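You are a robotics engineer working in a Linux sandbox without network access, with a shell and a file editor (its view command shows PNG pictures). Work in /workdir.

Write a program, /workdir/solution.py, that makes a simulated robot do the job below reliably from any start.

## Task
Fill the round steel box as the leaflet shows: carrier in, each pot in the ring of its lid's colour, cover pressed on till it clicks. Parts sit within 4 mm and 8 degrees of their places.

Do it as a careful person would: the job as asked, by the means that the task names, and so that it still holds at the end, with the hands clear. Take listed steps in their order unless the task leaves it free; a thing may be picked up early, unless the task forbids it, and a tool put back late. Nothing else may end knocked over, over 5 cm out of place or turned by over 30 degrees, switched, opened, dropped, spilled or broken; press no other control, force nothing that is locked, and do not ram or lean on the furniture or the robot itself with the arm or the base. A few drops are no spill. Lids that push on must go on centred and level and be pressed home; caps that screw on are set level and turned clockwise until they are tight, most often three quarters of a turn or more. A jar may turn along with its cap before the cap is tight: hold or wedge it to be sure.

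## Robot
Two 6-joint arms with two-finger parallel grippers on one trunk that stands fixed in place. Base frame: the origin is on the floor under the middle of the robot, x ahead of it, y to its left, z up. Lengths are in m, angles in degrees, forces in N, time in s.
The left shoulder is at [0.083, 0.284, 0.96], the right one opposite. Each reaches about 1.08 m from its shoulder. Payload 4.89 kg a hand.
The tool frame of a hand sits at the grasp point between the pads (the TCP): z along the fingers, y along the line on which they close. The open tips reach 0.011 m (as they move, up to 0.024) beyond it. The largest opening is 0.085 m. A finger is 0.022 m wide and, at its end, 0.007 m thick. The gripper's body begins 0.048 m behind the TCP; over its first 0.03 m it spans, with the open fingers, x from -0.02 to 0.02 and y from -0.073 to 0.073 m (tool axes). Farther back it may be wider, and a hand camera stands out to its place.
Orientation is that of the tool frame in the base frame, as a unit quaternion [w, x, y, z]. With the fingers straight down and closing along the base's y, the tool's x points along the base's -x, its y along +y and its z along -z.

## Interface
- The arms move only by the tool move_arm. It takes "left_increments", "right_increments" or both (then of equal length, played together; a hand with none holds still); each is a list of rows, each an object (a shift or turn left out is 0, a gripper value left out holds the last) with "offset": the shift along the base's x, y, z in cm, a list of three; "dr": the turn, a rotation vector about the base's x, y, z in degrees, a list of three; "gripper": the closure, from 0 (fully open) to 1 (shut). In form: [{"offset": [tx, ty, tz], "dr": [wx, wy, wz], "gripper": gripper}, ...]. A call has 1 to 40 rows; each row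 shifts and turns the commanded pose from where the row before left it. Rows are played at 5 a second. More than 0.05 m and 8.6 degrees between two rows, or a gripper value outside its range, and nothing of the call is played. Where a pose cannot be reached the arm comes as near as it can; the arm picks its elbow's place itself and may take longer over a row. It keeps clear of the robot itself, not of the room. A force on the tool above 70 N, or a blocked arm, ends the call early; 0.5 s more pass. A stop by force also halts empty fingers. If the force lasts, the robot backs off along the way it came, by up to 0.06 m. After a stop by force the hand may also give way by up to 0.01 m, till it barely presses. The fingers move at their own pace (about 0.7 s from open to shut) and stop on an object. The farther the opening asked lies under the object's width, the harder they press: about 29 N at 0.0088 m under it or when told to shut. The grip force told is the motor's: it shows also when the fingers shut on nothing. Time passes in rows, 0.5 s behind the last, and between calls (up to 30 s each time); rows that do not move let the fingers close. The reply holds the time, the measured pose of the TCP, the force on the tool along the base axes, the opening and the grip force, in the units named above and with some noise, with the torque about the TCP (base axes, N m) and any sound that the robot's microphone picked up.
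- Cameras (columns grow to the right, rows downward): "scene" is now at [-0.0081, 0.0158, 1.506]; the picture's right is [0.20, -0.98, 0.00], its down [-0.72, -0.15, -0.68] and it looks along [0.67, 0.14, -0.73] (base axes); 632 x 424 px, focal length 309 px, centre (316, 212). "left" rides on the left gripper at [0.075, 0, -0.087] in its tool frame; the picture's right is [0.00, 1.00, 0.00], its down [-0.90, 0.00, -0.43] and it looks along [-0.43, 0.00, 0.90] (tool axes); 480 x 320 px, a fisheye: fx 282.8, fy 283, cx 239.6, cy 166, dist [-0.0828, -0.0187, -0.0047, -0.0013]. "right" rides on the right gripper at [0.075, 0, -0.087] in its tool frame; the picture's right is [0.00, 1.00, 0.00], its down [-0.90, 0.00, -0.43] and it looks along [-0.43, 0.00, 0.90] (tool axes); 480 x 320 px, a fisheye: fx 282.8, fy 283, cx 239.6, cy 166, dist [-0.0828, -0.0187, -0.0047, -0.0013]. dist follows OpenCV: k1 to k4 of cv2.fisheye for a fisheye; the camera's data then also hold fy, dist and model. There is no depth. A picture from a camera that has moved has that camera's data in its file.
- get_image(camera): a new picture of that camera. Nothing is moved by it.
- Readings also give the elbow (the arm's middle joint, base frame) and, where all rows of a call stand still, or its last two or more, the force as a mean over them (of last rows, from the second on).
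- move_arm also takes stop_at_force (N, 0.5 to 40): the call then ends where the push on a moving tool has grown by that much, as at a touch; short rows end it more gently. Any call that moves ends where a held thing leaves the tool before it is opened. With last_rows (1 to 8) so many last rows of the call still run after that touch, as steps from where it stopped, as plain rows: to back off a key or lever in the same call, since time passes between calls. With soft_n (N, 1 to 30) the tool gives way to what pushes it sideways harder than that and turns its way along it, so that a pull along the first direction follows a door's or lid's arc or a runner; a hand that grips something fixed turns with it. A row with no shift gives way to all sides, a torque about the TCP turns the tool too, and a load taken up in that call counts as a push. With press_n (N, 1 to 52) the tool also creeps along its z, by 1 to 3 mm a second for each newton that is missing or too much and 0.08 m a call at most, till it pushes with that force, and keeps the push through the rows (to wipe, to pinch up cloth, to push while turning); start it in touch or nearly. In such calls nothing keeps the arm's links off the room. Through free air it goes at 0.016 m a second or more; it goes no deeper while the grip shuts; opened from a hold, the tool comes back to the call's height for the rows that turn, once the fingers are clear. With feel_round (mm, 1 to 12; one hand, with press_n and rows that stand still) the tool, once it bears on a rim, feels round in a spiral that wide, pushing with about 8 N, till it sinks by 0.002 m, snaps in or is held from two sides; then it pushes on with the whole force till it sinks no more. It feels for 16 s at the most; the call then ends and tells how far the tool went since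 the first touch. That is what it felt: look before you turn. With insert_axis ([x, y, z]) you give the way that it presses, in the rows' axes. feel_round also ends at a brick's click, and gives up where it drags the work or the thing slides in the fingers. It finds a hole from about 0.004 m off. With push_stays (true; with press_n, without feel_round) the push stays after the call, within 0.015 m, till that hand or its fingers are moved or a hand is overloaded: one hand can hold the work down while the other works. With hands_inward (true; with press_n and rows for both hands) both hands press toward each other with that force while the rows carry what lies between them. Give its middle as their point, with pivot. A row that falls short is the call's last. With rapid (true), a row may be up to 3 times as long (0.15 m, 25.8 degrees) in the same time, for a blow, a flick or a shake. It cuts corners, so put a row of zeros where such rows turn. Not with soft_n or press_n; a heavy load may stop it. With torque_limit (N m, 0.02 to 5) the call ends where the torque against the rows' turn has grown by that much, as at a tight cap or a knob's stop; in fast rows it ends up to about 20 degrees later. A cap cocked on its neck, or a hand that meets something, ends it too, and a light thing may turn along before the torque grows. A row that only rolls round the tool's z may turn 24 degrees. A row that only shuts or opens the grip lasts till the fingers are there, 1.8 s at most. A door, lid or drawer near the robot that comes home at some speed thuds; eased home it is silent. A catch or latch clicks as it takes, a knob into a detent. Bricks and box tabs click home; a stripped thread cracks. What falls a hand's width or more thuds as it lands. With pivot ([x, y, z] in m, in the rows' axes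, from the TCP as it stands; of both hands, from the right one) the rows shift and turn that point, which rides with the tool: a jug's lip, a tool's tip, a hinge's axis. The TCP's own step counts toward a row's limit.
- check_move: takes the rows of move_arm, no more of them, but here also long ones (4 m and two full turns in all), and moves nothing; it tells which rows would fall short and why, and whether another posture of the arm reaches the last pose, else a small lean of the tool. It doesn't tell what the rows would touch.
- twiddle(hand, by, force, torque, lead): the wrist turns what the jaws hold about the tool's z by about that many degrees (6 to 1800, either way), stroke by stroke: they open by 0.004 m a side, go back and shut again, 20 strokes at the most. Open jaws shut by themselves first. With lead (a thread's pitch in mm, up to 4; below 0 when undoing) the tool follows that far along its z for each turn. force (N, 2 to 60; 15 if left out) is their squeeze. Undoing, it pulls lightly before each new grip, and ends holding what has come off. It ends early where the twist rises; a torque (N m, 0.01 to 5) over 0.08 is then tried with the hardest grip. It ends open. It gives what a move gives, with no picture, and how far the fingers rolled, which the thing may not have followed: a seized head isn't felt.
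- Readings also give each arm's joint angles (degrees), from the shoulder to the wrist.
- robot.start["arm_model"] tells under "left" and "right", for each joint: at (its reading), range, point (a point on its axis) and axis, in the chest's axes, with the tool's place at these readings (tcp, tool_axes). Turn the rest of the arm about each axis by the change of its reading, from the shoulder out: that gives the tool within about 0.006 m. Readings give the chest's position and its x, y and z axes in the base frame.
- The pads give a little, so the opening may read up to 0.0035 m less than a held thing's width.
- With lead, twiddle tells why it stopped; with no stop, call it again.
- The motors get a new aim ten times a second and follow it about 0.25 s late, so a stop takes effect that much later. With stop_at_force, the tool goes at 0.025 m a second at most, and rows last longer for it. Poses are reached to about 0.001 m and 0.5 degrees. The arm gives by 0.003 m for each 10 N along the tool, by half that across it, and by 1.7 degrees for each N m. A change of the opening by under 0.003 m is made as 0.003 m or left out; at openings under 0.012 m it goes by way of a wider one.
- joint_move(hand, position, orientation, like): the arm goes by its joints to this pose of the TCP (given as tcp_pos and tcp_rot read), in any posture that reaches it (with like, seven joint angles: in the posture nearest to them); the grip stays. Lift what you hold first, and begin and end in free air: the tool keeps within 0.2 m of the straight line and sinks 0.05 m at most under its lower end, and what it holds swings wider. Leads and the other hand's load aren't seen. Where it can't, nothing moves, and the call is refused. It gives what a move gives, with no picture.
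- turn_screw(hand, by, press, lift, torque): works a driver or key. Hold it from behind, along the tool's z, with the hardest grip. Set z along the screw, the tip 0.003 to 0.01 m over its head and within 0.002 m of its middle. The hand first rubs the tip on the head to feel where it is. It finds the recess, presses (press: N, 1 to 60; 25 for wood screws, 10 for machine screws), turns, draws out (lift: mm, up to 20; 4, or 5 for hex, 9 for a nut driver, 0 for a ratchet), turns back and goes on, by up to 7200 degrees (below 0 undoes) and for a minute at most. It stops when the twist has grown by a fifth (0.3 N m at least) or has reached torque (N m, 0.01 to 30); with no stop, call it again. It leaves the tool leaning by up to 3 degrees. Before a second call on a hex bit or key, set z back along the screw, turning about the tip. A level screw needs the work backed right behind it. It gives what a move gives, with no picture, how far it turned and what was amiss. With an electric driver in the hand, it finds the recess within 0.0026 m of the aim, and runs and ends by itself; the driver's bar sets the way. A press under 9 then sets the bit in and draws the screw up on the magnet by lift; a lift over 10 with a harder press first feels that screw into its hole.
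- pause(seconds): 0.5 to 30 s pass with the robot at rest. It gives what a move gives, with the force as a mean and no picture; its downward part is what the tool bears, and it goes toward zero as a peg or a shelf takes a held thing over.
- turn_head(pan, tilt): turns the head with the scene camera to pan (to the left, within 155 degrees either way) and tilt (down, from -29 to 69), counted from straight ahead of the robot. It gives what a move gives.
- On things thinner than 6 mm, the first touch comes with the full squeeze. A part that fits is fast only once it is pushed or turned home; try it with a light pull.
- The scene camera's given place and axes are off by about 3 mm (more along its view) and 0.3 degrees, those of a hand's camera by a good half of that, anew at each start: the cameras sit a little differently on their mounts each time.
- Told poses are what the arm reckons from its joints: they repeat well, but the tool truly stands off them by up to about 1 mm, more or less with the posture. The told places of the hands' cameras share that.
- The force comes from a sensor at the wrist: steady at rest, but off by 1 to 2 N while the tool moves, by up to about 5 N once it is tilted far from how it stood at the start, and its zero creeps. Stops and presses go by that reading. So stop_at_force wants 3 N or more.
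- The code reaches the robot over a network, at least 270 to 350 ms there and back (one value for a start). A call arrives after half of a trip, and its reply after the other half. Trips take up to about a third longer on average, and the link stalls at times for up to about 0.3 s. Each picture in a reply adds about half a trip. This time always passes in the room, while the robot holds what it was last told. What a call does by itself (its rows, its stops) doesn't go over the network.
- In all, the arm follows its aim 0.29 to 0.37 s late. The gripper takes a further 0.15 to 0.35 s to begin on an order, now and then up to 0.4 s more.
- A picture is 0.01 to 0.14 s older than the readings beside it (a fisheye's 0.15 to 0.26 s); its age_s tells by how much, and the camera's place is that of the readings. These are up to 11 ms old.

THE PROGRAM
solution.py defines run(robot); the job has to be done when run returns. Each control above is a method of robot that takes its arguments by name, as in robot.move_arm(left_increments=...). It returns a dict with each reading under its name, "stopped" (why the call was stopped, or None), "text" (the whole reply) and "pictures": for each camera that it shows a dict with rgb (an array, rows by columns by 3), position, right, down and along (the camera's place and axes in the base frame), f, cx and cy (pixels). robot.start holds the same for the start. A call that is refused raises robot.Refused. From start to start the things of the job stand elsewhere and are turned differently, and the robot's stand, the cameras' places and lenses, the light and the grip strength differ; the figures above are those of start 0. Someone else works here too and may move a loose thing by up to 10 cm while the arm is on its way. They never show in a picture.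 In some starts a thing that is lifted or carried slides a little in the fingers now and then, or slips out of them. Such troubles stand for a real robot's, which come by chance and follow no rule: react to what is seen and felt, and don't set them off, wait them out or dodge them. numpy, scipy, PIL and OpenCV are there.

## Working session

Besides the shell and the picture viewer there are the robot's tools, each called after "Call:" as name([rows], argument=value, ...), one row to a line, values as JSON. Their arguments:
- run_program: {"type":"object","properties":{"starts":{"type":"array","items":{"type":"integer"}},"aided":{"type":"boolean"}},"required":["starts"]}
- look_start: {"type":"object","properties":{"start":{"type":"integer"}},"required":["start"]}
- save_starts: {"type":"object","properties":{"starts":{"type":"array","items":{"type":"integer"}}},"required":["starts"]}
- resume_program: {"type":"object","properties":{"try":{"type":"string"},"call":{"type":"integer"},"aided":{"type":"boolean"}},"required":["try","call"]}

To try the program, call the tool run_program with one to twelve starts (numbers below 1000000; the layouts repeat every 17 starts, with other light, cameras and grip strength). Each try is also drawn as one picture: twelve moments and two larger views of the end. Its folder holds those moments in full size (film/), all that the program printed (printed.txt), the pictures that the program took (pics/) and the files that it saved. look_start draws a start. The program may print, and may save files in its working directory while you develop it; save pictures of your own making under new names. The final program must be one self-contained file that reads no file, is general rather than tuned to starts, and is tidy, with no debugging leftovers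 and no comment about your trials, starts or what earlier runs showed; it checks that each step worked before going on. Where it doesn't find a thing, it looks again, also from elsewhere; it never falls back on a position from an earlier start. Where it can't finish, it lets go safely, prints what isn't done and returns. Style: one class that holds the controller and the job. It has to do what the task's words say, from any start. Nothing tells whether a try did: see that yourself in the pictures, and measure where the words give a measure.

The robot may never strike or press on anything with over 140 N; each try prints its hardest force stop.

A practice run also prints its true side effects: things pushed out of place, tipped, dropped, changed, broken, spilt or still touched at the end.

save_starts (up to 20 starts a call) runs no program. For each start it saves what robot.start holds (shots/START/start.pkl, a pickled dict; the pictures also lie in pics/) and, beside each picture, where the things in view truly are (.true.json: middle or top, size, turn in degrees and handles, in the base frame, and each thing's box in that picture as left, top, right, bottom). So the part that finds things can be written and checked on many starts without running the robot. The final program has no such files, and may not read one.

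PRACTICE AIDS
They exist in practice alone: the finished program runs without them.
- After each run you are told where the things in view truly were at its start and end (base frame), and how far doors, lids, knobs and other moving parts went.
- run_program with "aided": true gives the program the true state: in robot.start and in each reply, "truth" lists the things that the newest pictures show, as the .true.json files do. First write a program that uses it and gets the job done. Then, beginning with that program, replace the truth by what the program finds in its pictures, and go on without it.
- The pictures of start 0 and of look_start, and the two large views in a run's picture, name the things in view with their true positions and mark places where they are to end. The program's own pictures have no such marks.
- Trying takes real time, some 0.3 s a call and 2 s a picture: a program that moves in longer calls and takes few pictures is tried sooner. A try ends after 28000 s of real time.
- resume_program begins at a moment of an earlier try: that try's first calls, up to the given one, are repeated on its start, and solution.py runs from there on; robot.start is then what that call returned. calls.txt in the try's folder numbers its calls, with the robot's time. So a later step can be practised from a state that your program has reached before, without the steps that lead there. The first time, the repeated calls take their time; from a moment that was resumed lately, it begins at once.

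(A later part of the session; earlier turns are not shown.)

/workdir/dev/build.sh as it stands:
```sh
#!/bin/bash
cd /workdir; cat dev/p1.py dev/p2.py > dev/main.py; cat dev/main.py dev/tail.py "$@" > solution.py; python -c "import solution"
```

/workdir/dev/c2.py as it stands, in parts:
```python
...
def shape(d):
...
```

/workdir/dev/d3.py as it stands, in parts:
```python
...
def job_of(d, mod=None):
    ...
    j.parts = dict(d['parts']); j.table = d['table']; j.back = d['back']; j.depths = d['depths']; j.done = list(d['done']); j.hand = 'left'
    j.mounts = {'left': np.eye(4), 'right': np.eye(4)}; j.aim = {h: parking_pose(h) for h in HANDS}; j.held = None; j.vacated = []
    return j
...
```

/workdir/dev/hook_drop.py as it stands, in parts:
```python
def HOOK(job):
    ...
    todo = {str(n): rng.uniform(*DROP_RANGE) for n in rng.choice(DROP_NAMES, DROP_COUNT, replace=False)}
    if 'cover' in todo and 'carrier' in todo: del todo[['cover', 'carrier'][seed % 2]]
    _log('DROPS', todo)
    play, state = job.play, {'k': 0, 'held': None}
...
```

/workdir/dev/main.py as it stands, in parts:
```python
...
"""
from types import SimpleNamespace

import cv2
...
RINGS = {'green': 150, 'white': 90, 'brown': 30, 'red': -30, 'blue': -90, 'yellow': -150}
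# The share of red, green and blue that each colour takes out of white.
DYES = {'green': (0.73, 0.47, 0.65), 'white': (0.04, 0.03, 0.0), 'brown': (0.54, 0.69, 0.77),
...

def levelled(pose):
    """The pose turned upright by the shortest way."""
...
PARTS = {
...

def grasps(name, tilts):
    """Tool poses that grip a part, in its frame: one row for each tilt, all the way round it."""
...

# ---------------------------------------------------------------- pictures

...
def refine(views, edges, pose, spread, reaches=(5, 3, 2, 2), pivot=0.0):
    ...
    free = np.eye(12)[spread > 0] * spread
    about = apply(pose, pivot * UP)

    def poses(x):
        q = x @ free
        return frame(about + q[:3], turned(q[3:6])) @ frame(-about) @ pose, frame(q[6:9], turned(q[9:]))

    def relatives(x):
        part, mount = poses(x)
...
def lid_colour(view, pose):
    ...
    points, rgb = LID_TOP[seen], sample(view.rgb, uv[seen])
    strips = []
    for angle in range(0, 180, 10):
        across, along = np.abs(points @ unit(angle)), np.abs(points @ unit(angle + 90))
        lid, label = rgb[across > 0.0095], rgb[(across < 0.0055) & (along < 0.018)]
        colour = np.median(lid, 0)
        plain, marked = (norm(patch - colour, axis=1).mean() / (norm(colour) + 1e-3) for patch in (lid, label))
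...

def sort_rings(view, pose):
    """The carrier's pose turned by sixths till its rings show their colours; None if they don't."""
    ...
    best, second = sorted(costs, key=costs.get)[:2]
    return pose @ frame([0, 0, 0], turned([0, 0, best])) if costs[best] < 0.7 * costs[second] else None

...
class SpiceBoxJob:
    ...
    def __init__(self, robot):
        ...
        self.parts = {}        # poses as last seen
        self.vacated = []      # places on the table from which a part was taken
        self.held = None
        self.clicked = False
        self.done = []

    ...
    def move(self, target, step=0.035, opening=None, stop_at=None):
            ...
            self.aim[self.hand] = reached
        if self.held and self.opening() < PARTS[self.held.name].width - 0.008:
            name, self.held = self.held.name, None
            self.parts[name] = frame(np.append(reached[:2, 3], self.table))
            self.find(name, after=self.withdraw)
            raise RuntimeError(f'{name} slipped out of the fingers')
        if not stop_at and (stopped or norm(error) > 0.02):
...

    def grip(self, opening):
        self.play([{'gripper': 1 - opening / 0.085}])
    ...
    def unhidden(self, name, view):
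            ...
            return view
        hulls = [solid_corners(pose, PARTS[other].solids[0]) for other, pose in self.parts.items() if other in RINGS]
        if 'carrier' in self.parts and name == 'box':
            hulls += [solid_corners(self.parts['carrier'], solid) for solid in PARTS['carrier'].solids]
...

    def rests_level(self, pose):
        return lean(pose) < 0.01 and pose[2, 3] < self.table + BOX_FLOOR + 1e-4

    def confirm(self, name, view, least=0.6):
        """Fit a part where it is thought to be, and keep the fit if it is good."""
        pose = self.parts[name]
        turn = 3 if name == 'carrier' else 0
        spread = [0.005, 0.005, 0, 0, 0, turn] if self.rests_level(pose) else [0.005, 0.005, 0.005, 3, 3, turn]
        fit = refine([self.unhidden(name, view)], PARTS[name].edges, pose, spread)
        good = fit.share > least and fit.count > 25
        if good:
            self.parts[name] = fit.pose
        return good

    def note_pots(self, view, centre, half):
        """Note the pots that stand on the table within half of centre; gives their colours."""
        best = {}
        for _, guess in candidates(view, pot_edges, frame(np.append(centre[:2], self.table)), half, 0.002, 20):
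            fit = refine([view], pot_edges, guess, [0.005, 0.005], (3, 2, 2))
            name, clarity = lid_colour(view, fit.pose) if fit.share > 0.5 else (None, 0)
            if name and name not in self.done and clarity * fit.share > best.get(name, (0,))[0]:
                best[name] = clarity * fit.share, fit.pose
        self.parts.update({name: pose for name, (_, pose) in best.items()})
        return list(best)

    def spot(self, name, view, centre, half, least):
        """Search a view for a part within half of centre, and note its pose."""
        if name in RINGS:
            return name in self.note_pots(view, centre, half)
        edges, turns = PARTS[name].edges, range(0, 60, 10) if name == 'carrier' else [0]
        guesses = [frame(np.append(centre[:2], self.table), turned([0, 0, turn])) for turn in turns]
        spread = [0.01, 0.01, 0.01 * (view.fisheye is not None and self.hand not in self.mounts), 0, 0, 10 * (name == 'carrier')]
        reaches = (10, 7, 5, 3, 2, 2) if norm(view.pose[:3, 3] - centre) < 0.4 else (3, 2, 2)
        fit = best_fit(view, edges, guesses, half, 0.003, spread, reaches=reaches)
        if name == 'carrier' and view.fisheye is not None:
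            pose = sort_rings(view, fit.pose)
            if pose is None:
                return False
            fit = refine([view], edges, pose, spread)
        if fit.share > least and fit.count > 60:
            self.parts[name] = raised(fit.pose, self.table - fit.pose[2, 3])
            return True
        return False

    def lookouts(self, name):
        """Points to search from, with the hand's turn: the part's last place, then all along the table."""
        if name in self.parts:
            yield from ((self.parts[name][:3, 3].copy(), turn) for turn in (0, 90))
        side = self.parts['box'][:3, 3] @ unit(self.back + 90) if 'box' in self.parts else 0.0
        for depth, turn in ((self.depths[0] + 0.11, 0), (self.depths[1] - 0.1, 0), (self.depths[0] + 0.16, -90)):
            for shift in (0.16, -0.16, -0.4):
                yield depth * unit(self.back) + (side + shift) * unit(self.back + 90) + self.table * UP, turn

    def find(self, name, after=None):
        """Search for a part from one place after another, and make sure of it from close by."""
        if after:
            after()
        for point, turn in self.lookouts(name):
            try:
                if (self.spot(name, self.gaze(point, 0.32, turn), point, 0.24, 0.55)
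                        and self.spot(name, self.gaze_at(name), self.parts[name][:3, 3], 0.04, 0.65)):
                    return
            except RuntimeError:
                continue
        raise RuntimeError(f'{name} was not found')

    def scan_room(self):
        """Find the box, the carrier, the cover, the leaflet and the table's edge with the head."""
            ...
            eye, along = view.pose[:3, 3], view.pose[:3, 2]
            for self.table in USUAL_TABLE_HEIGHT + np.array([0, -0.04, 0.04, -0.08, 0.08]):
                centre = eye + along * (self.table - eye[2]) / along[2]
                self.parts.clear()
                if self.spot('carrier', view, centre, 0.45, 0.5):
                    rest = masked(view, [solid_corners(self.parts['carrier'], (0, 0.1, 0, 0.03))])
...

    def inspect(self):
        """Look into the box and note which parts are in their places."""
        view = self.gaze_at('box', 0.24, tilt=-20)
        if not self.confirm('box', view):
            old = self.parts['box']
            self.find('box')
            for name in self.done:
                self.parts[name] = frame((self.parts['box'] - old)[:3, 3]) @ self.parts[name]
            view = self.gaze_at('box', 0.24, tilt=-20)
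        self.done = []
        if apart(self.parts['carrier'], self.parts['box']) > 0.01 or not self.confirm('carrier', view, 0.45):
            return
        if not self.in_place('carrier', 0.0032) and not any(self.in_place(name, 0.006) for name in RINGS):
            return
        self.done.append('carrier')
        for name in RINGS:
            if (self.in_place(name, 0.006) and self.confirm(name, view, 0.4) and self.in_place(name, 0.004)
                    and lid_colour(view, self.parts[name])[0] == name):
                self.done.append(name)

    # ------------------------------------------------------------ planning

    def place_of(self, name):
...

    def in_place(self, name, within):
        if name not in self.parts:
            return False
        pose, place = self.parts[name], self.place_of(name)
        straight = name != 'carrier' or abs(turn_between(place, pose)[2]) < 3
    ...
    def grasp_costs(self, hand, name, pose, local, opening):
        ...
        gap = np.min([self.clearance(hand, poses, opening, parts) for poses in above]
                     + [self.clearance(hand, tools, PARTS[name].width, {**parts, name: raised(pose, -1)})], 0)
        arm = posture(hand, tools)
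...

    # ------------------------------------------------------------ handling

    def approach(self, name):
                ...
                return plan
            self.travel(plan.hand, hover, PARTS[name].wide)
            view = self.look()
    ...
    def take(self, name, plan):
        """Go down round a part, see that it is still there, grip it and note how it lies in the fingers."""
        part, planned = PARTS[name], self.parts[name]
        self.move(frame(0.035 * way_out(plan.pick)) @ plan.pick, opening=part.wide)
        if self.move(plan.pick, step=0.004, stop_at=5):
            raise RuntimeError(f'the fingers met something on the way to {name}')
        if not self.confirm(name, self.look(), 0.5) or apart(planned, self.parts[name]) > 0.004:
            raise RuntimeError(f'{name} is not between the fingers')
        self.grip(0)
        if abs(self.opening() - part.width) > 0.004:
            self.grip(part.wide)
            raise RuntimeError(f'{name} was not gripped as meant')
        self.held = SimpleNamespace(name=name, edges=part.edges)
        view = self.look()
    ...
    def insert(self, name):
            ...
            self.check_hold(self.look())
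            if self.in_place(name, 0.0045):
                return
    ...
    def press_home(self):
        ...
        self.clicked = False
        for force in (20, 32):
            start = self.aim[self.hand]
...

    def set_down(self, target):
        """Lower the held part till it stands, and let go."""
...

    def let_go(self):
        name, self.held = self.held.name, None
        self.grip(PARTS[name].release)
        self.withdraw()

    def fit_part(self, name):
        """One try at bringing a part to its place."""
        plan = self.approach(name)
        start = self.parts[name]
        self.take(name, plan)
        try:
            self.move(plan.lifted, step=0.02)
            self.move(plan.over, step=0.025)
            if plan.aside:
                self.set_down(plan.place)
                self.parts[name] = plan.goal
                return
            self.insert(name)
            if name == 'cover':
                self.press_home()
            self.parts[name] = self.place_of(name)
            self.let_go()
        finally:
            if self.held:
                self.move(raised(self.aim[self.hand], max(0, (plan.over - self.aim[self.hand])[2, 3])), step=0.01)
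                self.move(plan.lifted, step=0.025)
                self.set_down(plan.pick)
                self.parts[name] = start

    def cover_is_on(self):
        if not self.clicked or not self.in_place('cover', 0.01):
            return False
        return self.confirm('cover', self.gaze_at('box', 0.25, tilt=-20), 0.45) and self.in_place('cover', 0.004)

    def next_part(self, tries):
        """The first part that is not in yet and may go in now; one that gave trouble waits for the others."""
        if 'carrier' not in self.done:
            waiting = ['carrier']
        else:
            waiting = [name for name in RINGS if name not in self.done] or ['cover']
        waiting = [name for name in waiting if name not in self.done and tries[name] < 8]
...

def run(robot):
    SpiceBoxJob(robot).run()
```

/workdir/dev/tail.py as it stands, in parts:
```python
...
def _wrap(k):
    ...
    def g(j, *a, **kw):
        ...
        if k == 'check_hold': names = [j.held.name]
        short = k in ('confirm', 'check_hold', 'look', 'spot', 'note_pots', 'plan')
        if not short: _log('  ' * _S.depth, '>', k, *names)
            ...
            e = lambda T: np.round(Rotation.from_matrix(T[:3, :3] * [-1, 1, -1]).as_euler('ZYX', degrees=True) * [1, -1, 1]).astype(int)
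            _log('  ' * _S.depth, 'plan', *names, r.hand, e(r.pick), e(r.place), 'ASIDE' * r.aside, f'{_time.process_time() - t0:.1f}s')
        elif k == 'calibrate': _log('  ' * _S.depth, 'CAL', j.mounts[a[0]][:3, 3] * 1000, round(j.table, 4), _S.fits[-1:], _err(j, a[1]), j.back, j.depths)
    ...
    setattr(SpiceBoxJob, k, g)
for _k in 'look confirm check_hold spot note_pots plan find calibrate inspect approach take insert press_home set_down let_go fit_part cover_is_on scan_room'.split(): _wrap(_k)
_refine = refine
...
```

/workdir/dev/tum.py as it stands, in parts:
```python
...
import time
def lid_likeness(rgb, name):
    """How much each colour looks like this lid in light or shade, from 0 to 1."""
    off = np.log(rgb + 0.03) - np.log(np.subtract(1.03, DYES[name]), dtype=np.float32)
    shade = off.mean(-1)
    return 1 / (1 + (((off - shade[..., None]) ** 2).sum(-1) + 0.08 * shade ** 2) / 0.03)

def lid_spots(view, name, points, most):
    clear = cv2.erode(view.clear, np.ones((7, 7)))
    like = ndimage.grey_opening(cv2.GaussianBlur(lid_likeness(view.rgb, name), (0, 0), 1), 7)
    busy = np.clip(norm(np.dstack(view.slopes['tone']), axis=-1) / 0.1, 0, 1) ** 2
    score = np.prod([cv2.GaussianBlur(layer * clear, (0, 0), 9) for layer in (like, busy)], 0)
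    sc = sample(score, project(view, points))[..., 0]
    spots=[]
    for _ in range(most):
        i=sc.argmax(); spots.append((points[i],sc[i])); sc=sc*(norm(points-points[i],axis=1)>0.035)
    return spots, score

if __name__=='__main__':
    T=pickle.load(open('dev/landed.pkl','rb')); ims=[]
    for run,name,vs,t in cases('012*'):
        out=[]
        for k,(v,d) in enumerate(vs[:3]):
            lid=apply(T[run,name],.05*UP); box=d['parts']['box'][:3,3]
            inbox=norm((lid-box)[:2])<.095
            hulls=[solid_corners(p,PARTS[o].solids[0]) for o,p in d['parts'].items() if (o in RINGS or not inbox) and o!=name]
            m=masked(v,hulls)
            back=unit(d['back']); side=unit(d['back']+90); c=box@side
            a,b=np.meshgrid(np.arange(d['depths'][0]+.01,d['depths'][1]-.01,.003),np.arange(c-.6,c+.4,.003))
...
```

```bash
cd /workdir; python - <<'EOF'
s=open('dev/p1.py').read()
def rep(a,b,cnt=1):
    global s
    assert s.count(a)>=1,a
    s=s.replace(a,b)
rep("""from types import SimpleNamespace
""","""from contextlib import suppress
from types import SimpleNamespace
""")
rep("""# The share of red""","""ORDER = ('carrier', *RINGS, 'cover')
# The share of red""")
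rep("""def levelled(pose):""","""def spun(pose, angle):
    \"\"\"The pose turned about its own axis.\"\"\"
    return pose @ frame([0, 0, 0], turned([0, 0, angle]))


def nudged(pose, change, pivot):
    \"\"\"The pose shifted and turned (three values each) about the point pivot over its foot.\"\"\"
    about = apply(pose, pivot * UP)
    return frame(about + change[:3], turned(change[3:6])) @ frame(-about) @ pose


def levelled(pose):""")
rep("""    about = apply(pose, pivot * UP)

    def poses(x):
        q = x @ free
        return frame(about + q[:3], turned(q[3:6])) @ frame(-about) @ pose, frame(q[6:9], turned(q[9:]))
""","""
    def poses(x):
        change = x @ free
        return nudged(pose, change, pivot), frame(change[6:9], turned(change[9:]))
""")
rep("""return pose @ frame([0, 0, 0], turned([0, 0, best])) if costs""","""return spun(pose, best) if costs""")
a=s.index("def grasps(name, tilts):"); b=s.index("# ---------------------------------------------------------------- pictures")
s=s[:a]+'''def side_grip(name, tilts, wide):
    """Tool poses that grip a part across its top, in its frame: a row for each tilt, all the way round."""
    part = PARTS[name]
    yaw, tilt = (a.ravel() for a in np.meshgrid(np.arange(0, 360, 5), tilts))
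    axes = tool_axes(yaw, tilt)
    poses = frame(part.grip * UP - 0.012 * axes[:, :, 2] * [1, 1, 0], axes).reshape(len(tilts), -1, 4, 4)
    return SimpleNamespace(poses=poses, width=part.width, wide=wide, release=part.release)


def end_grip():
    """Tool poses that grip a lying pot between its lid and its foot."""
    out = unit(np.arange(0, 360, 5))
    poses = [frame(0.029 * UP + 0.008 * out, np.stack([np.cross(out, way), way + 0 * out, -out], -1))
             for way in (UP, -UP)]
    return SimpleNamespace(poses=np.array(poses), width=0.058, wide=0.072, release=0.068)


'''+s[b:]
rep("""        lid, label = rgb[across > 0.0095], rgb[(across < 0.0055) & (along < 0.018)]
""","""        beside = across > 0.0095
        light = plane @ np.linalg.lstsq(plane[beside], np.log(rgb[beside].mean(1) + 0.01), rcond=None)[0]
        even = rgb / np.exp(light - light.mean())[:, None]
        lid, label = even[beside], even[(across < 0.0055) & (along < 0.018)]
""")
rep("""    strips = []
    for angle in range(0, 180, 10):""","""    plane = np.column_stack([points[:, :2], np.ones(len(points))])
    strips = []
    for angle in range(0, 180, 10):""")
rep("""def sort_rings(view, pose):""",'''def lid_likeness(rgb, name):
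    """How much each colour looks like this lid in light or shade, from 0 to 1."""
    off = np.log(rgb + 0.03) - np.log(np.subtract(1.03, DYES[name]), dtype=np.float32)
    shade = off.mean(-1)
    return 1 / (1 + (((off - shade[..., None]) ** 2).sum(-1) + 0.08 * shade ** 2) / 0.03)


def lid_spots(view, name, points):
    """Up to two of these points at which edges and this lid's colour gather, each with its score."""
    clear = cv2.erode(view.clear, np.ones((7, 7)))
    like = ndimage.grey_opening(cv2.GaussianBlur(lid_likeness(view.rgb, name), (0, 0), 1), 7)
    busy = np.clip(norm(np.dstack(view.slopes['tone']), axis=-1) / 0.1, 0, 1) ** 2
    both = np.prod([cv2.GaussianBlur(layer * clear, (0, 0), 9) for layer in (like, busy)], 0)
    scores = sample(both, project(view, points))[:, 0]
    first = scores.argmax()
    second = (scores * (norm(points - points[first], axis=1) > 0.05)).argmax()
    return [(scores[i], points[i]) for i in (first, second) if scores[i] > 0.035]


def wall_likeness(view, name, pose):
    """How much the side of a lid at this pose shows that lid's colour."""
    eye = np.append(apply(inv(pose), view.pose[:3, 3])[:2], 0.15)
    wall = np.vstack([arc(eye, 0.023, height, None, 36, low=0.02).points for height in (0.045, 0.05, 0.055)])
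    uv = project(view, apply(pose, wall))
    like = lid_likeness(sample(view.rgb, uv[in_sight(view, uv)]), name)
    return like.sum() / max(len(like), 1)


def tumbled(point, pivot, tilts):
    """Poses that lean every way round by these tilts, with the point pivot of their axis at heights over point."""
    return [frame(point + height * UP - pivot * axes[:, 2], axes)
            for tilt, heights in tilts.items() for height in heights
            for axes in map(turned, tilt * unit(np.linspace(0, 360, tilt // 3 + 5 * (tilt > 0) + 1, endpoint=False)))]


def fallen_pot(views, name, point):
    """The pose of a pot that lies on the table or rests on something near point; None if there is none."""
    def merit(fit):
        return fit.share * np.sqrt(np.mean([wall_likeness(view, name, fit.pose) for view in views]))

    def search(tilts, spread):
        found = [(votes * np.sqrt(wall_likeness(views[-1], name, pose)), pose) for guess in tumbled(point, 0.05, tilts)
                 for votes, pose in candidates(views[-1], pot_edges, guess, 0.036, 0.002, 2)]
        found.sort(key=lambda candidate: -candidate[0])
        fits = [refine(views, pot_edges, pose, spread, pivot=0.04) for _, pose in found[:10]]
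        for fit in sorted(fits, key=merit)[-3:]:
            # The filling has edges of its own, so the fit is shaken to get it off them.
            for change in 0.6 * np.random.default_rng(0).normal(size=(25, 6)) * spread:
                other = refine(views, pot_edges, nudged(fit.pose, change, 0.04), spread, (3, 2, 2), 0.04)
                fit = max(fit, other, key=lambda fit: fit.share)
            if fit.share > 0.58 and merit(fit) > 0.38:
                yield fit

    lying = search({89: [0.0237]}, [0.005, 0.005, 0, 0, 0, 8])
    propped = search({0: [0.05, 0.075, 0.112], 30: [0.06], 60: [0.05], 90: [0.048, 0.085]}, [0.005] * 3 + [8] * 3)
    fits = [(merit(fit) + 0.03, fit.pose) for fit in lying] + [(merit(fit), fit.pose) for fit in propped]
    return max(fits, key=lambda fit: fit[0], default=(0, None))[1]


def fallen_disc(views, name, point):
    """The pose of the carrier or the cover where it rests askew near point; None if it isn't there."""
    edges, turns = PARTS[name].edges, (0, 20, 40) if name == 'carrier' else (0,)
    guesses = tumbled(point, 0, {0: [0, 0.02, 0.06], 10: [0.015, 0.035], 20: [0.03, 0.05]})
    spread = [0.005, 0.005, 0.005, 8, 8, 5]
    pose = best_fit(views[-1], edges, [spun(guess, turn) for guess in guesses for turn in turns], 0.09, 0.003,
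                    spread, most=8, reaches=(9, 7, 5, 3, 2, 2)).pose
    pose = sort_rings(views[-1], pose) if name == 'carrier' else pose
    fit = pose is not None and refine(views, edges, pose, spread)
    return fit.pose if fit and fit.share > 0.55 and fit.count > 150 else None


def sort_rings(view, pose):''')
open('dev/p1.py','w').write(s)

s=open('dev/p2.py').read()
def between(a,b,new):
    global s
    i=s.index(a); j=s.index(b,i); s=s[:i]+new+s[j:]
rep("""        if self.held and self.opening() < PARTS[self.held.name].width - 0.008:
            name, self.held = self.held.name, None
            self.parts[name] = frame(np.append(reached[:2, 3], self.table))
            self.find(name, after=self.withdraw)
""","""        if self.held and self.opening() < self.held.grip.width - 0.008:
            name, self.held = self.held.name, None
            self.parts[name] = frame(np.append(reached[:2, 3], self.table))
            self.lost.add(name)
""")
rep("""        self.vacated = [] ""","""        self.lost = set()      # parts that are no longer where they were last seen
        self.vacated = [] """)
rep("""for other, pose in self.parts.items() if other in RINGS]
""","""for other, pose in self.parts.items() if other in RINGS]
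""")
between("    def rests_level(self, pose):","    def note_pots",'''    def rests_level(self, pose):
        """Whether a pose is upright on the table or on the box's floor."""
        return lean(pose) < 0.01 and pose[2, 3] < self.table + BOX_FLOOR + 1e-4

    def astray(self, name):
        """Whether a part neither stands on the table nor sits in its place."""
        pose = self.parts[name]
        return not self.in_place(name) and (not self.rests_level(pose) or apart(pose, self.parts['box']) < 0.09)

    def confirm(self, name, view, least):
        """Fit a part where it is thought to be, and keep the fit if at least that share of its edges is met."""
        pose, turn = self.parts[name], 3 * (name == 'carrier')
        if self.rests_level(pose):
            spread, reaches = [0.005, 0.005, 0, 0, 0, turn], (5, 3, 2, 2)
        elif name in RINGS:
            spread, reaches, least = [0.001] * 3 + [1] * 3, (2, 2), min(least, 0.4)
        else:
            spread, reaches, least = [0.003] * 3 + [2, 2, turn], (5, 3, 2, 2), min(least, 0.5)
        fit = refine([self.unhidden(name, view)], PARTS[name].edges, pose, spread, reaches)
        good = fit.share > least and fit.count > 25
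        if good:
            self.parts[name] = fit.pose
        return good

''')
between("    def spot(self","    def scan_room",'''    def spot(self, name, view, centre, half, least):
        """Search a view for a part that stands on the table within half of centre, and note its pose."""
        if name in RINGS:
            return name in self.note_pots(view, centre, half)
        by_hand = view.fisheye is not None
        edges, turns = PARTS[name].edges, range(0, 60, 10) if name == 'carrier' else [0]
        guesses = [spun(frame(np.append(centre[:2], self.table)), turn) for turn in turns]
        spread = [0.01, 0.01, 0.01 * (by_hand and self.hand not in self.mounts), 0, 0, 10 * (name == 'carrier')]
        fit = best_fit(view, edges, guesses, half, 0.003, spread, reaches=(10, 7, 5, 3, 2, 2) if by_hand else (3, 2, 2))
        if name == 'carrier' and by_hand:
            pose = sort_rings(view, fit.pose)
            fit = pose is not None and refine([view], edges, pose, spread)
        if fit and fit.share > least and fit.count > 60:
            self.parts[name] = raised(fit.pose, self.table - fit.pose[2, 3])
            return True
        return False

    def pot_clues(self, name, view):
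        """Points on the table or in the box at which a view hints at a fallen pot."""
        box = self.parts['box'][:3, 3]
        depth, side = np.meshgrid(np.arange(*self.depths, 0.004), np.arange(-0.7, 0.45, 0.004))
        points = (depth.reshape(-1, 1) - box @ unit(self.back)) * unit(self.back) + side.reshape(-1, 1) * unit(self.back + 90)
        inside = norm(points, axis=1) < 0.095
        hulls = {other: solid_corners(pose, PARTS[other].solids[0]) for other, pose in self.parts.items()
                 if other in (*RINGS, 'box') and other != name}
        spots = lid_spots(masked(view, hulls.values()), name, box + points[~inside] + 0.025 * UP)
        del hulls['box']
        spots += lid_spots(masked(view, hulls.values()), name, box + points[inside] + 0.055 * UP)
        return [point for _, point in sorted(spots, key=lambda spot: -spot[0])]

    def spot_fallen(self, name, point):
        """Look at a point from two sides for a part that rests there anyhow, and note its pose."""
        views = [self.gaze(point, 0.22, turn, 0) for turn in (90, -30)]
        pose = (fallen_pot if name in RINGS else fallen_disc)(views, name, np.append(point[:2], self.table))
        if pose is None:
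            return False
        if lean(pose) < 4 and pose[2, 3] < self.table + 0.003 and apart(pose, self.parts['box']) > 0.1:
            pose = frame(np.append(pose[:2, 3], self.table), levelled(pose)[:3, :3])
        self.parts[name] = pose
        return True

    def lookouts(self, name=None):
        """Points to search from, with the hand's turn: a part's last place, then all along the table."""
        stops = [(self.parts[name][:3, 3], turn) for turn in (0, 90)] if name in self.parts else []
        side = self.parts['box'][:3, 3] @ unit(self.back + 90)
        for depth, turn in ((self.depths[0] + 0.11, 0), (self.depths[1] - 0.1, 0), (self.depths[0] + 0.16, -90)):
            stops += [(depth * unit(self.back) + (side + shift) * unit(self.back + 90) + self.table * UP, turn)
                      for shift in (0.16, -0.16, -0.4)]
        return stops

    def find(self, name):
        """Search for a part from one place after another, and make sure of it from close by."""
        self.lost.add(name)
        checked = []
        for point, turn in self.lookouts(name):
            with suppress(RuntimeError):
                view = self.gaze(point, 0.32, turn)
                found = (self.spot(name, view, point, 0.24, 0.5)
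                         and self.spot(name, self.gaze_at(name), self.parts[name][:3, 3], 0.04, 0.5 if name == 'box' else 0.65))
                if not found and name != 'box' and self.hand in self.mounts:
                    clues = self.pot_clues(name, view) if name in RINGS else [point + 0.04 * UP]
                    clues = [clue for clue in clues if sum(norm(clue - old) < 0.03 for old in checked) < 2][:2]
                    checked += clues
                    found = any(self.spot_fallen(name, clue) for clue in clues)
                if found:
                    self.lost.remove(name)
                    return
        raise RuntimeError(f'{name} was not found')

''')
rep("""            for self.table in USUAL_TABLE_HEIGHT + np.array([0, -0.04, 0.04, -0.08, 0.08]):
                centre = eye + along * (self.table - eye[2]) / along[2]
                self.parts.clear()
""","""            for rise in (0, -0.04, 0.04, -0.08, 0.08):
                self.table, self.parts = USUAL_TABLE_HEIGHT + rise, {}
                centre = eye + along * (self.table - eye[2]) / along[2]
""")
between("    def inspect(self):","    # ------------------------------------------------------------ planning",'''    def inspect(self):
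        """Look into the box, from more sides if need be, and note which parts are in their places."""
        if any(name in self.lost or self.astray(name) for name in ('carrier', 'cover') if name in self.parts):
            return
        expected = [name for name in ORDER if self.in_place(name)]
        views = {}

        def seen_from(turn, name):
            if turn not in views:
                views[turn] = self.gaze_at('box', 0.24, turn=turn, tilt=-20)
            return self.confirm(name, views[turn], 0.45)

        for name in ['cover'] if 'cover' in expected else ['box', *expected]:
            if name != 'box':
                self.parts[name] = self.place_of(name)
            if not any(seen_from(turn, name) for turn in (0, 90, -90)):
                self.done = [other for other in self.done if other != name]
                views.clear()
                self.find(name)
        self.done = [name for name in ORDER if self.in_place(name) and (name != 'cover' or self.clicked)]

''')
between("    def in_place(self","    # ------------------------------------------------------------ handling",'''    def in_place(self, name):
        """Whether a part is in its place. The carrier is held to less once it has pots in it."""
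        if name not in self.parts or name in self.lost:
            return False
        pose, place = self.parts[name], self.place_of(name)
        if name == 'carrier':
            straight = abs(turn_between(place, pose)[2]) < (8 if any(map(self.in_place, RINGS)) else 3)
        else:
            straight = apart(self.parts['carrier'], self.parts['box']) < 0.01
        return straight and lean(pose) < 3 and norm((pose - place)[:3, 3]) < 0.0045

    def grip_costs(self, hand, name, pose, grip, opening):
        """How awkward each of a grip's poses is with the part at this pose; infinite where it can't be done."""
        tools = pose @ grip.poses
        others = {other: at for other, at in self.parts.items() if other != name}
        parts = others if name in RINGS else {**others, name: pose}
        above = [frame(rise * way_out(tools)) @ tools for rise in (0, 0.015, 0.035, HOVER + 0.015)]
        gap = np.min([self.clearance(hand, poses, opening, parts) for poses in above]
                     + [self.clearance(hand, tools, grip.width, others)], 0)
        arm = posture(hand, tools)
        fine = arm.reachable & posture(hand, above[-1]).reachable & (gap > 0.001)
        costs = (np.degrees(np.arccos(np.clip(-tools[..., 2, 2], -1, 1))) + 2500 * np.maximum(0.008 - gap, 0)
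                 + 0.06 * np.abs(wrap(arm.yaw - self.back)))
        return np.where(fine, costs, np.inf), arm.yaw

    def plan_to(self, name, goal, grip):
        """The easiest way for one hand to take a part with this grip and put it at goal; None if there is none."""
        pose, radius, options = self.parts[name], PARTS[name].solids[0][1], []
        for hand in HANDS:
            pick, pick_yaw = self.grip_costs(hand, name, pose, grip, grip.wide)
            place, place_yaw = self.grip_costs(hand, name, goal, grip, grip.release)
            if hand == self.hand and apart(self.aim[hand], pose) < 0.07:
                turns = norm(turn_between(self.aim[hand], (pose @ grip.poses).reshape(-1, 4, 4)), axis=1)
                pick -= 6 * (turns.reshape(pick.shape) < 6)
            costs = pick[:, :, None] + place[:, None] + 0.05 * np.abs(pick_yaw[:, :, None] - place_yaw[:, None])
            costs += 15 * (hand != self.hand) + 15 * (hand not in self.mounts)
            if name == 'carrier':
                costs += np.where(np.eye(pick.shape[1]), 0, np.inf)
            for row, i, j in np.transpose(np.unravel_index(np.argsort(costs, None)[:400], costs.shape)):
                if np.isfinite(costs[row, i, j]):
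                    options.append((costs[row, i, j], hand, pose @ grip.poses[row, i], goal @ grip.poses[row, j]))
        sag = radius * np.sin(np.radians(min(max(lean(pose), lean(goal)), 90)))
        height = max(self.clear_height(pose, goal, radius, name) + 0.02, self.table + 0.075) + sag
        for _, hand, pick, place in sorted(options, key=lambda option: option[0]):
            over = raised(place, height - goal[2, 3])
            lifted = raised(pick, max(over[2, 3] - pick[2, 3], 0.02))
            if self.way_is_free(hand, lifted, over, name):
                return SimpleNamespace(hand=hand, grip=grip, pick=pick, lifted=lifted, over=over, place=place, goal=goal)
        return None

    def free_places(self, name):
        """Places on the table that parts have left and that are free now, the roomiest first."""
        def room(place):
            depth = place[:3, 3] @ unit(self.back)
            gaps = [apart(place, pose) - PARTS[other].solids[0][1] for other, pose in self.parts.items() if other != name]
            return min(gaps + [depth - self.depths[0], self.depths[1] - depth]) - max(PARTS[name].solids[0][1], 0.035)

        return sorted((place for place in self.vacated if room(place) > 0), key=room, reverse=True)

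    def ways(self, name):
        """Goals and grips for a part, the most wanted first. One that is astray goes to the table first."""
        pose, part = self.parts[name], PARTS[name]
        tilts = np.arange(-45, 21, 5) if lean(pose) < 25 else np.arange(-70, 71, 5)
        grips = [side_grip(name, tilts, wide) for wide in (part.wide, part.release + 0.002)]
        places = [place for place in self.free_places(name) if self.astray(name) or apart(place, pose) > 0.03]
        goals = places if self.astray(name) else [self.place_of(name), *places]
        yield from ((goal, grip) for goal in goals for grip in grips)
        for place in places if lean(pose) > 45 else ():
            for turn in (0, 60, -60):
                axes = turned(90 * unit(self.back - 90 + turn))
                yield frame(place[:3, 3] + 0.0235 * UP - 0.029 * axes[:, 2], axes), end_grip()

    def plan(self, name):
        for goal, grip in self.ways(name):
            if plan := self.plan_to(name, goal, grip):
                return plan
        raise RuntimeError(f'no hand can take {name} where it is')

''')
rep("""            if name not in self.parts:
                self.find(name)
            plan = self.plan(name)""","""            if name not in self.parts or name in self.lost:
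                self.find(name)
            plan = self.plan(name)""")
rep("self.travel(plan.hand, hover, PARTS[name].wide)","self.travel(plan.hand, hover, plan.grip.wide)")
rep("""        part, planned = PARTS[name], self.parts[name]
        self.move(frame(0.035 * way_out(plan.pick)) @ plan.pick, opening=part.wide)""","""        part, grip, planned = PARTS[name], plan.grip, self.parts[name]
        self.move(frame(0.035 * way_out(plan.pick)) @ plan.pick, opening=grip.wide)""")
rep("self.confirm(name, self.look(), 0.5) or apart","self.confirm(name, self.look(), 0.4) or apart")
rep("""        self.grip(0)
        if abs(self.opening() - part.width) > 0.004:
            self.grip(part.wide)""","""        self.set_opening(0)
        if abs(self.opening() - grip.width) > 0.004:
            self.set_opening(grip.wide)""")
rep("def grip(self, opening):","def set_opening(self, opening):")
rep("self.held = SimpleNamespace(name=name, edges=part.edges)","self.held = SimpleNamespace(name=name, grip=grip, edges=part.edges)")
rep("            if self.in_place(name, 0.0045):","            if self.in_place(name):")
rep("""        self.clicked = False
        for force in (20, 32):""","""        for force in (20, 32):""")
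between("    def let_go(self):","def run(robot):",'''    def let_go(self):
        grip, self.held = self.held.grip, None
        self.set_opening(grip.release)
        self.withdraw()

    def fit_part(self, name):
        """One try at bringing a part to its place, or to a free place on the table on the way there."""
        plan = self.approach(name)
        start, seated = self.parts[name], self.in_place(name)
        self.take(name, plan)
        self.clicked = False
        try:
            if not seated:
                self.move(plan.lifted, step=0.02)
                self.move(plan.over, step=0.025)
                if apart(plan.goal, self.parts['box']) > 0.09:
                    return self.set_down(plan.place, plan.goal)
                self.insert(name)
            if name == 'cover':
                self.press_home()
            self.parts[name] = self.place_of(name)
            self.let_go()
        except RuntimeError:
            if self.held and seated:
                self.let_go()
            elif self.held:
                self.move(raised(self.aim[self.hand], max(0, (plan.over - self.aim[self.hand])[2, 3])), step=0.01)
                self.move(plan.lifted, step=0.025)
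                self.set_down(plan.pick, start)
            raise

    def next_part(self, tries):
        """The first part that is not in yet and may go in now; a pot that gives trouble waits for the others."""
        if 'carrier' not in self.done:
            waiting = ['carrier']
        else:
            waiting = [name for name in RINGS if name not in self.done] or ['cover']
        waiting = [name for name in waiting if name not in self.done and tries[name] < 12]
        return min(waiting, key=lambda name: tries[name] // 6, default=None)

    def work(self):
        for hand in reversed(HANDS):
            self.hand = hand
            self.park()
        self.scan_room()
        self.calibrate('left', 'carrier')
        for point, turn in self.lookouts()[:2]:
            self.note_pots(self.gaze(point, 0.32, turn), point, 0.26)
        self.find('box')
        tries = dict.fromkeys(ORDER, 0)
        while name := self.next_part(tries):
            tries[name] += 1
            for step in (lambda: self.fit_part(name), self.inspect):
                try:
                    step()
                except RuntimeError as trouble:
                    if self.held:
                        raise
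                    print(f'Trouble: {trouble}.')
                    self.withdraw()

    def finish(self):
        """Put down whatever is still held and take the hand away."""
        if self.held:
            part = self.aim[self.hand] @ self.held.pose
            drop = self.table - part[2, 3]
            self.set_down(raised(self.aim[self.hand], drop), raised(part, drop))
        self.park()

    def run(self):
        for step in (self.work, self.finish):
            try:
                step()
            except (RuntimeError, self.robot.Refused) as trouble:
                print(f'Stopped: {trouble}.')
        missing = [name for name in ORDER if name not in self.done]
        print(f'Not done: {", ".join(missing)}.' if missing else 'The box is filled and its cover is on.')


''')
between("    def set_down(self","    def let_go",'''    def set_down(self, target, pose):
        """Lower the hand toward target till the held part stands, at that pose, and let go."""
        if not self.move(raised(target, 0.014), step=0.004, stop_at=4):
            self.move(raised(target, -0.012), step=0.0012, stop_at=4)
        self.parts[self.held.name] = pose
        self.let_go()

''')
open('dev/p2.py','w').write(s)

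s=open('dev/tail.py').read()
rep("'ASIDE' * r.aside","'ASIDE' * bool(apart(r.goal, j.parts['box']) > 0.09), r.grip.wide")
rep("fit_part cover_is_on scan_room","fit_part spot_fallen scan_room")
rep("'spot', 'note_pots', 'plan')","'spot', 'note_pots', 'plan', 'spot_fallen')")
open('dev/tail.py','w').write(s)
s=open('dev/d3.py').read()
rep("j.vacated = []","j.vacated = []; j.lost = set(); j.clicked = False")
open('dev/d3.py','w').write(s)
s=open('dev/hook_drop.py').read()
rep("PARTS[name].width","job.held.grip.width")
rep("    if 'cover' in todo and 'carrier' in todo: del todo[['cover', 'carrier'][seed % 2]]\n","")
open('dev/hook_drop.py','w').write(s)
EOF
dev/build.sh; python -m pyflakes dev/main.py 2>&1 | head; cat > /tmp/t.py <<'EOF'
import sys,time; sys.path.insert(0,'/workdir/dev')
from cases import *
rng=np.random.default_rng(int(sys.argv[1]))
for k,(run,name,vs,t) in enumerate(cases()):
    if k%2!=int(sys.argv[1])%2: continue
    v,d=vs[0]; j=job_of(d); H={'carrier':.032,'cover':.0345}.get(name,.029); t0=time.time()
    views=[vs[2][0],vs[1][0]]
    if name in RINGS:
        clues=j.pot_clues(name,v)[:3]; out=[]
        for c in clues:
            p=fallen_pot(views,name,np.append(c[:2],j.table))
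            out.append((int(norm((c-t['centre'])[:2])*1000),None if p is None else (round(float(lean(p))),round(float(norm(apply(p,H*UP)-t['centre'])*1000),1))))
    else:
        p=fallen_disc(views,name,np.append(np.array(t['centre'][:2])+.05*unit(rng.uniform(0,360))[:2],j.table))
        out=None if p is None else (round(float(lean(p))),round(float(norm(apply(p,H*UP)-t['centre'])*1000),1))
    print(run[-2:],name,t['tilt'],out,f'{time.time()-t0:.0f}s')
EOF
python /tmp/t.py 0 > /tmp/o1 & python /tmp/t.py 1; wait; cat /tmp/o1
```

```text
python3.13: No module named pyflakes
17 brown 0 [(13, (1, 0.4)), (94, None), (340, None)] 12s
20 green 89 [(17, (89, 0.6)), (227, None), (276, None)] 14s
22 green 89 [(6, (89, 2.4)), (227, None), (172, None)] 14s
23 brown 89 [(13, (89, 1.0)), (233, None), (183, None)] 15s
25 green 89 [(17, (89, 1.1)), (36, (89, 1.1)), (112, None)] 17s
27 green 67 [(15, (65, 5.3)), (40, None), (182, None)] 17s
28 carrier 7 (7, 1.2) 3s
30 carrier 7 (7, 0.9) 4s
33 cover 21 (21, 2.1) 2s
35 carrier 0 (0, 1.3) 4s
17 white 0 [(146, None), (162, None), (12, (0, 1.2))] 12s
18 white 89 [(10, (89, 0.9)), (176, (61, 182.0)), (145, None)] 16s
21 green 0 [(9, (0, 1.1)), (41, (21, 7.1)), (248, None)] 14s
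23 green 0 [(3, (39, 13.4)), (184, None), (140, None)] 15s
24 white 89 [(406, None), (319, (89, 271.5)), (337, None)] 12s
26 green 89 [(17, (89, 0.9)), (175, None), (194, None)] 18s
19 cover 21 (22, 1.0) 2s
29 carrier 9 (9, 0.8) 3s
32 cover 13 (14, 0.5) 2s
34 cover 13 (14, 1.1) 2s
36 carrier 8 (8, 1.2) 4s
```

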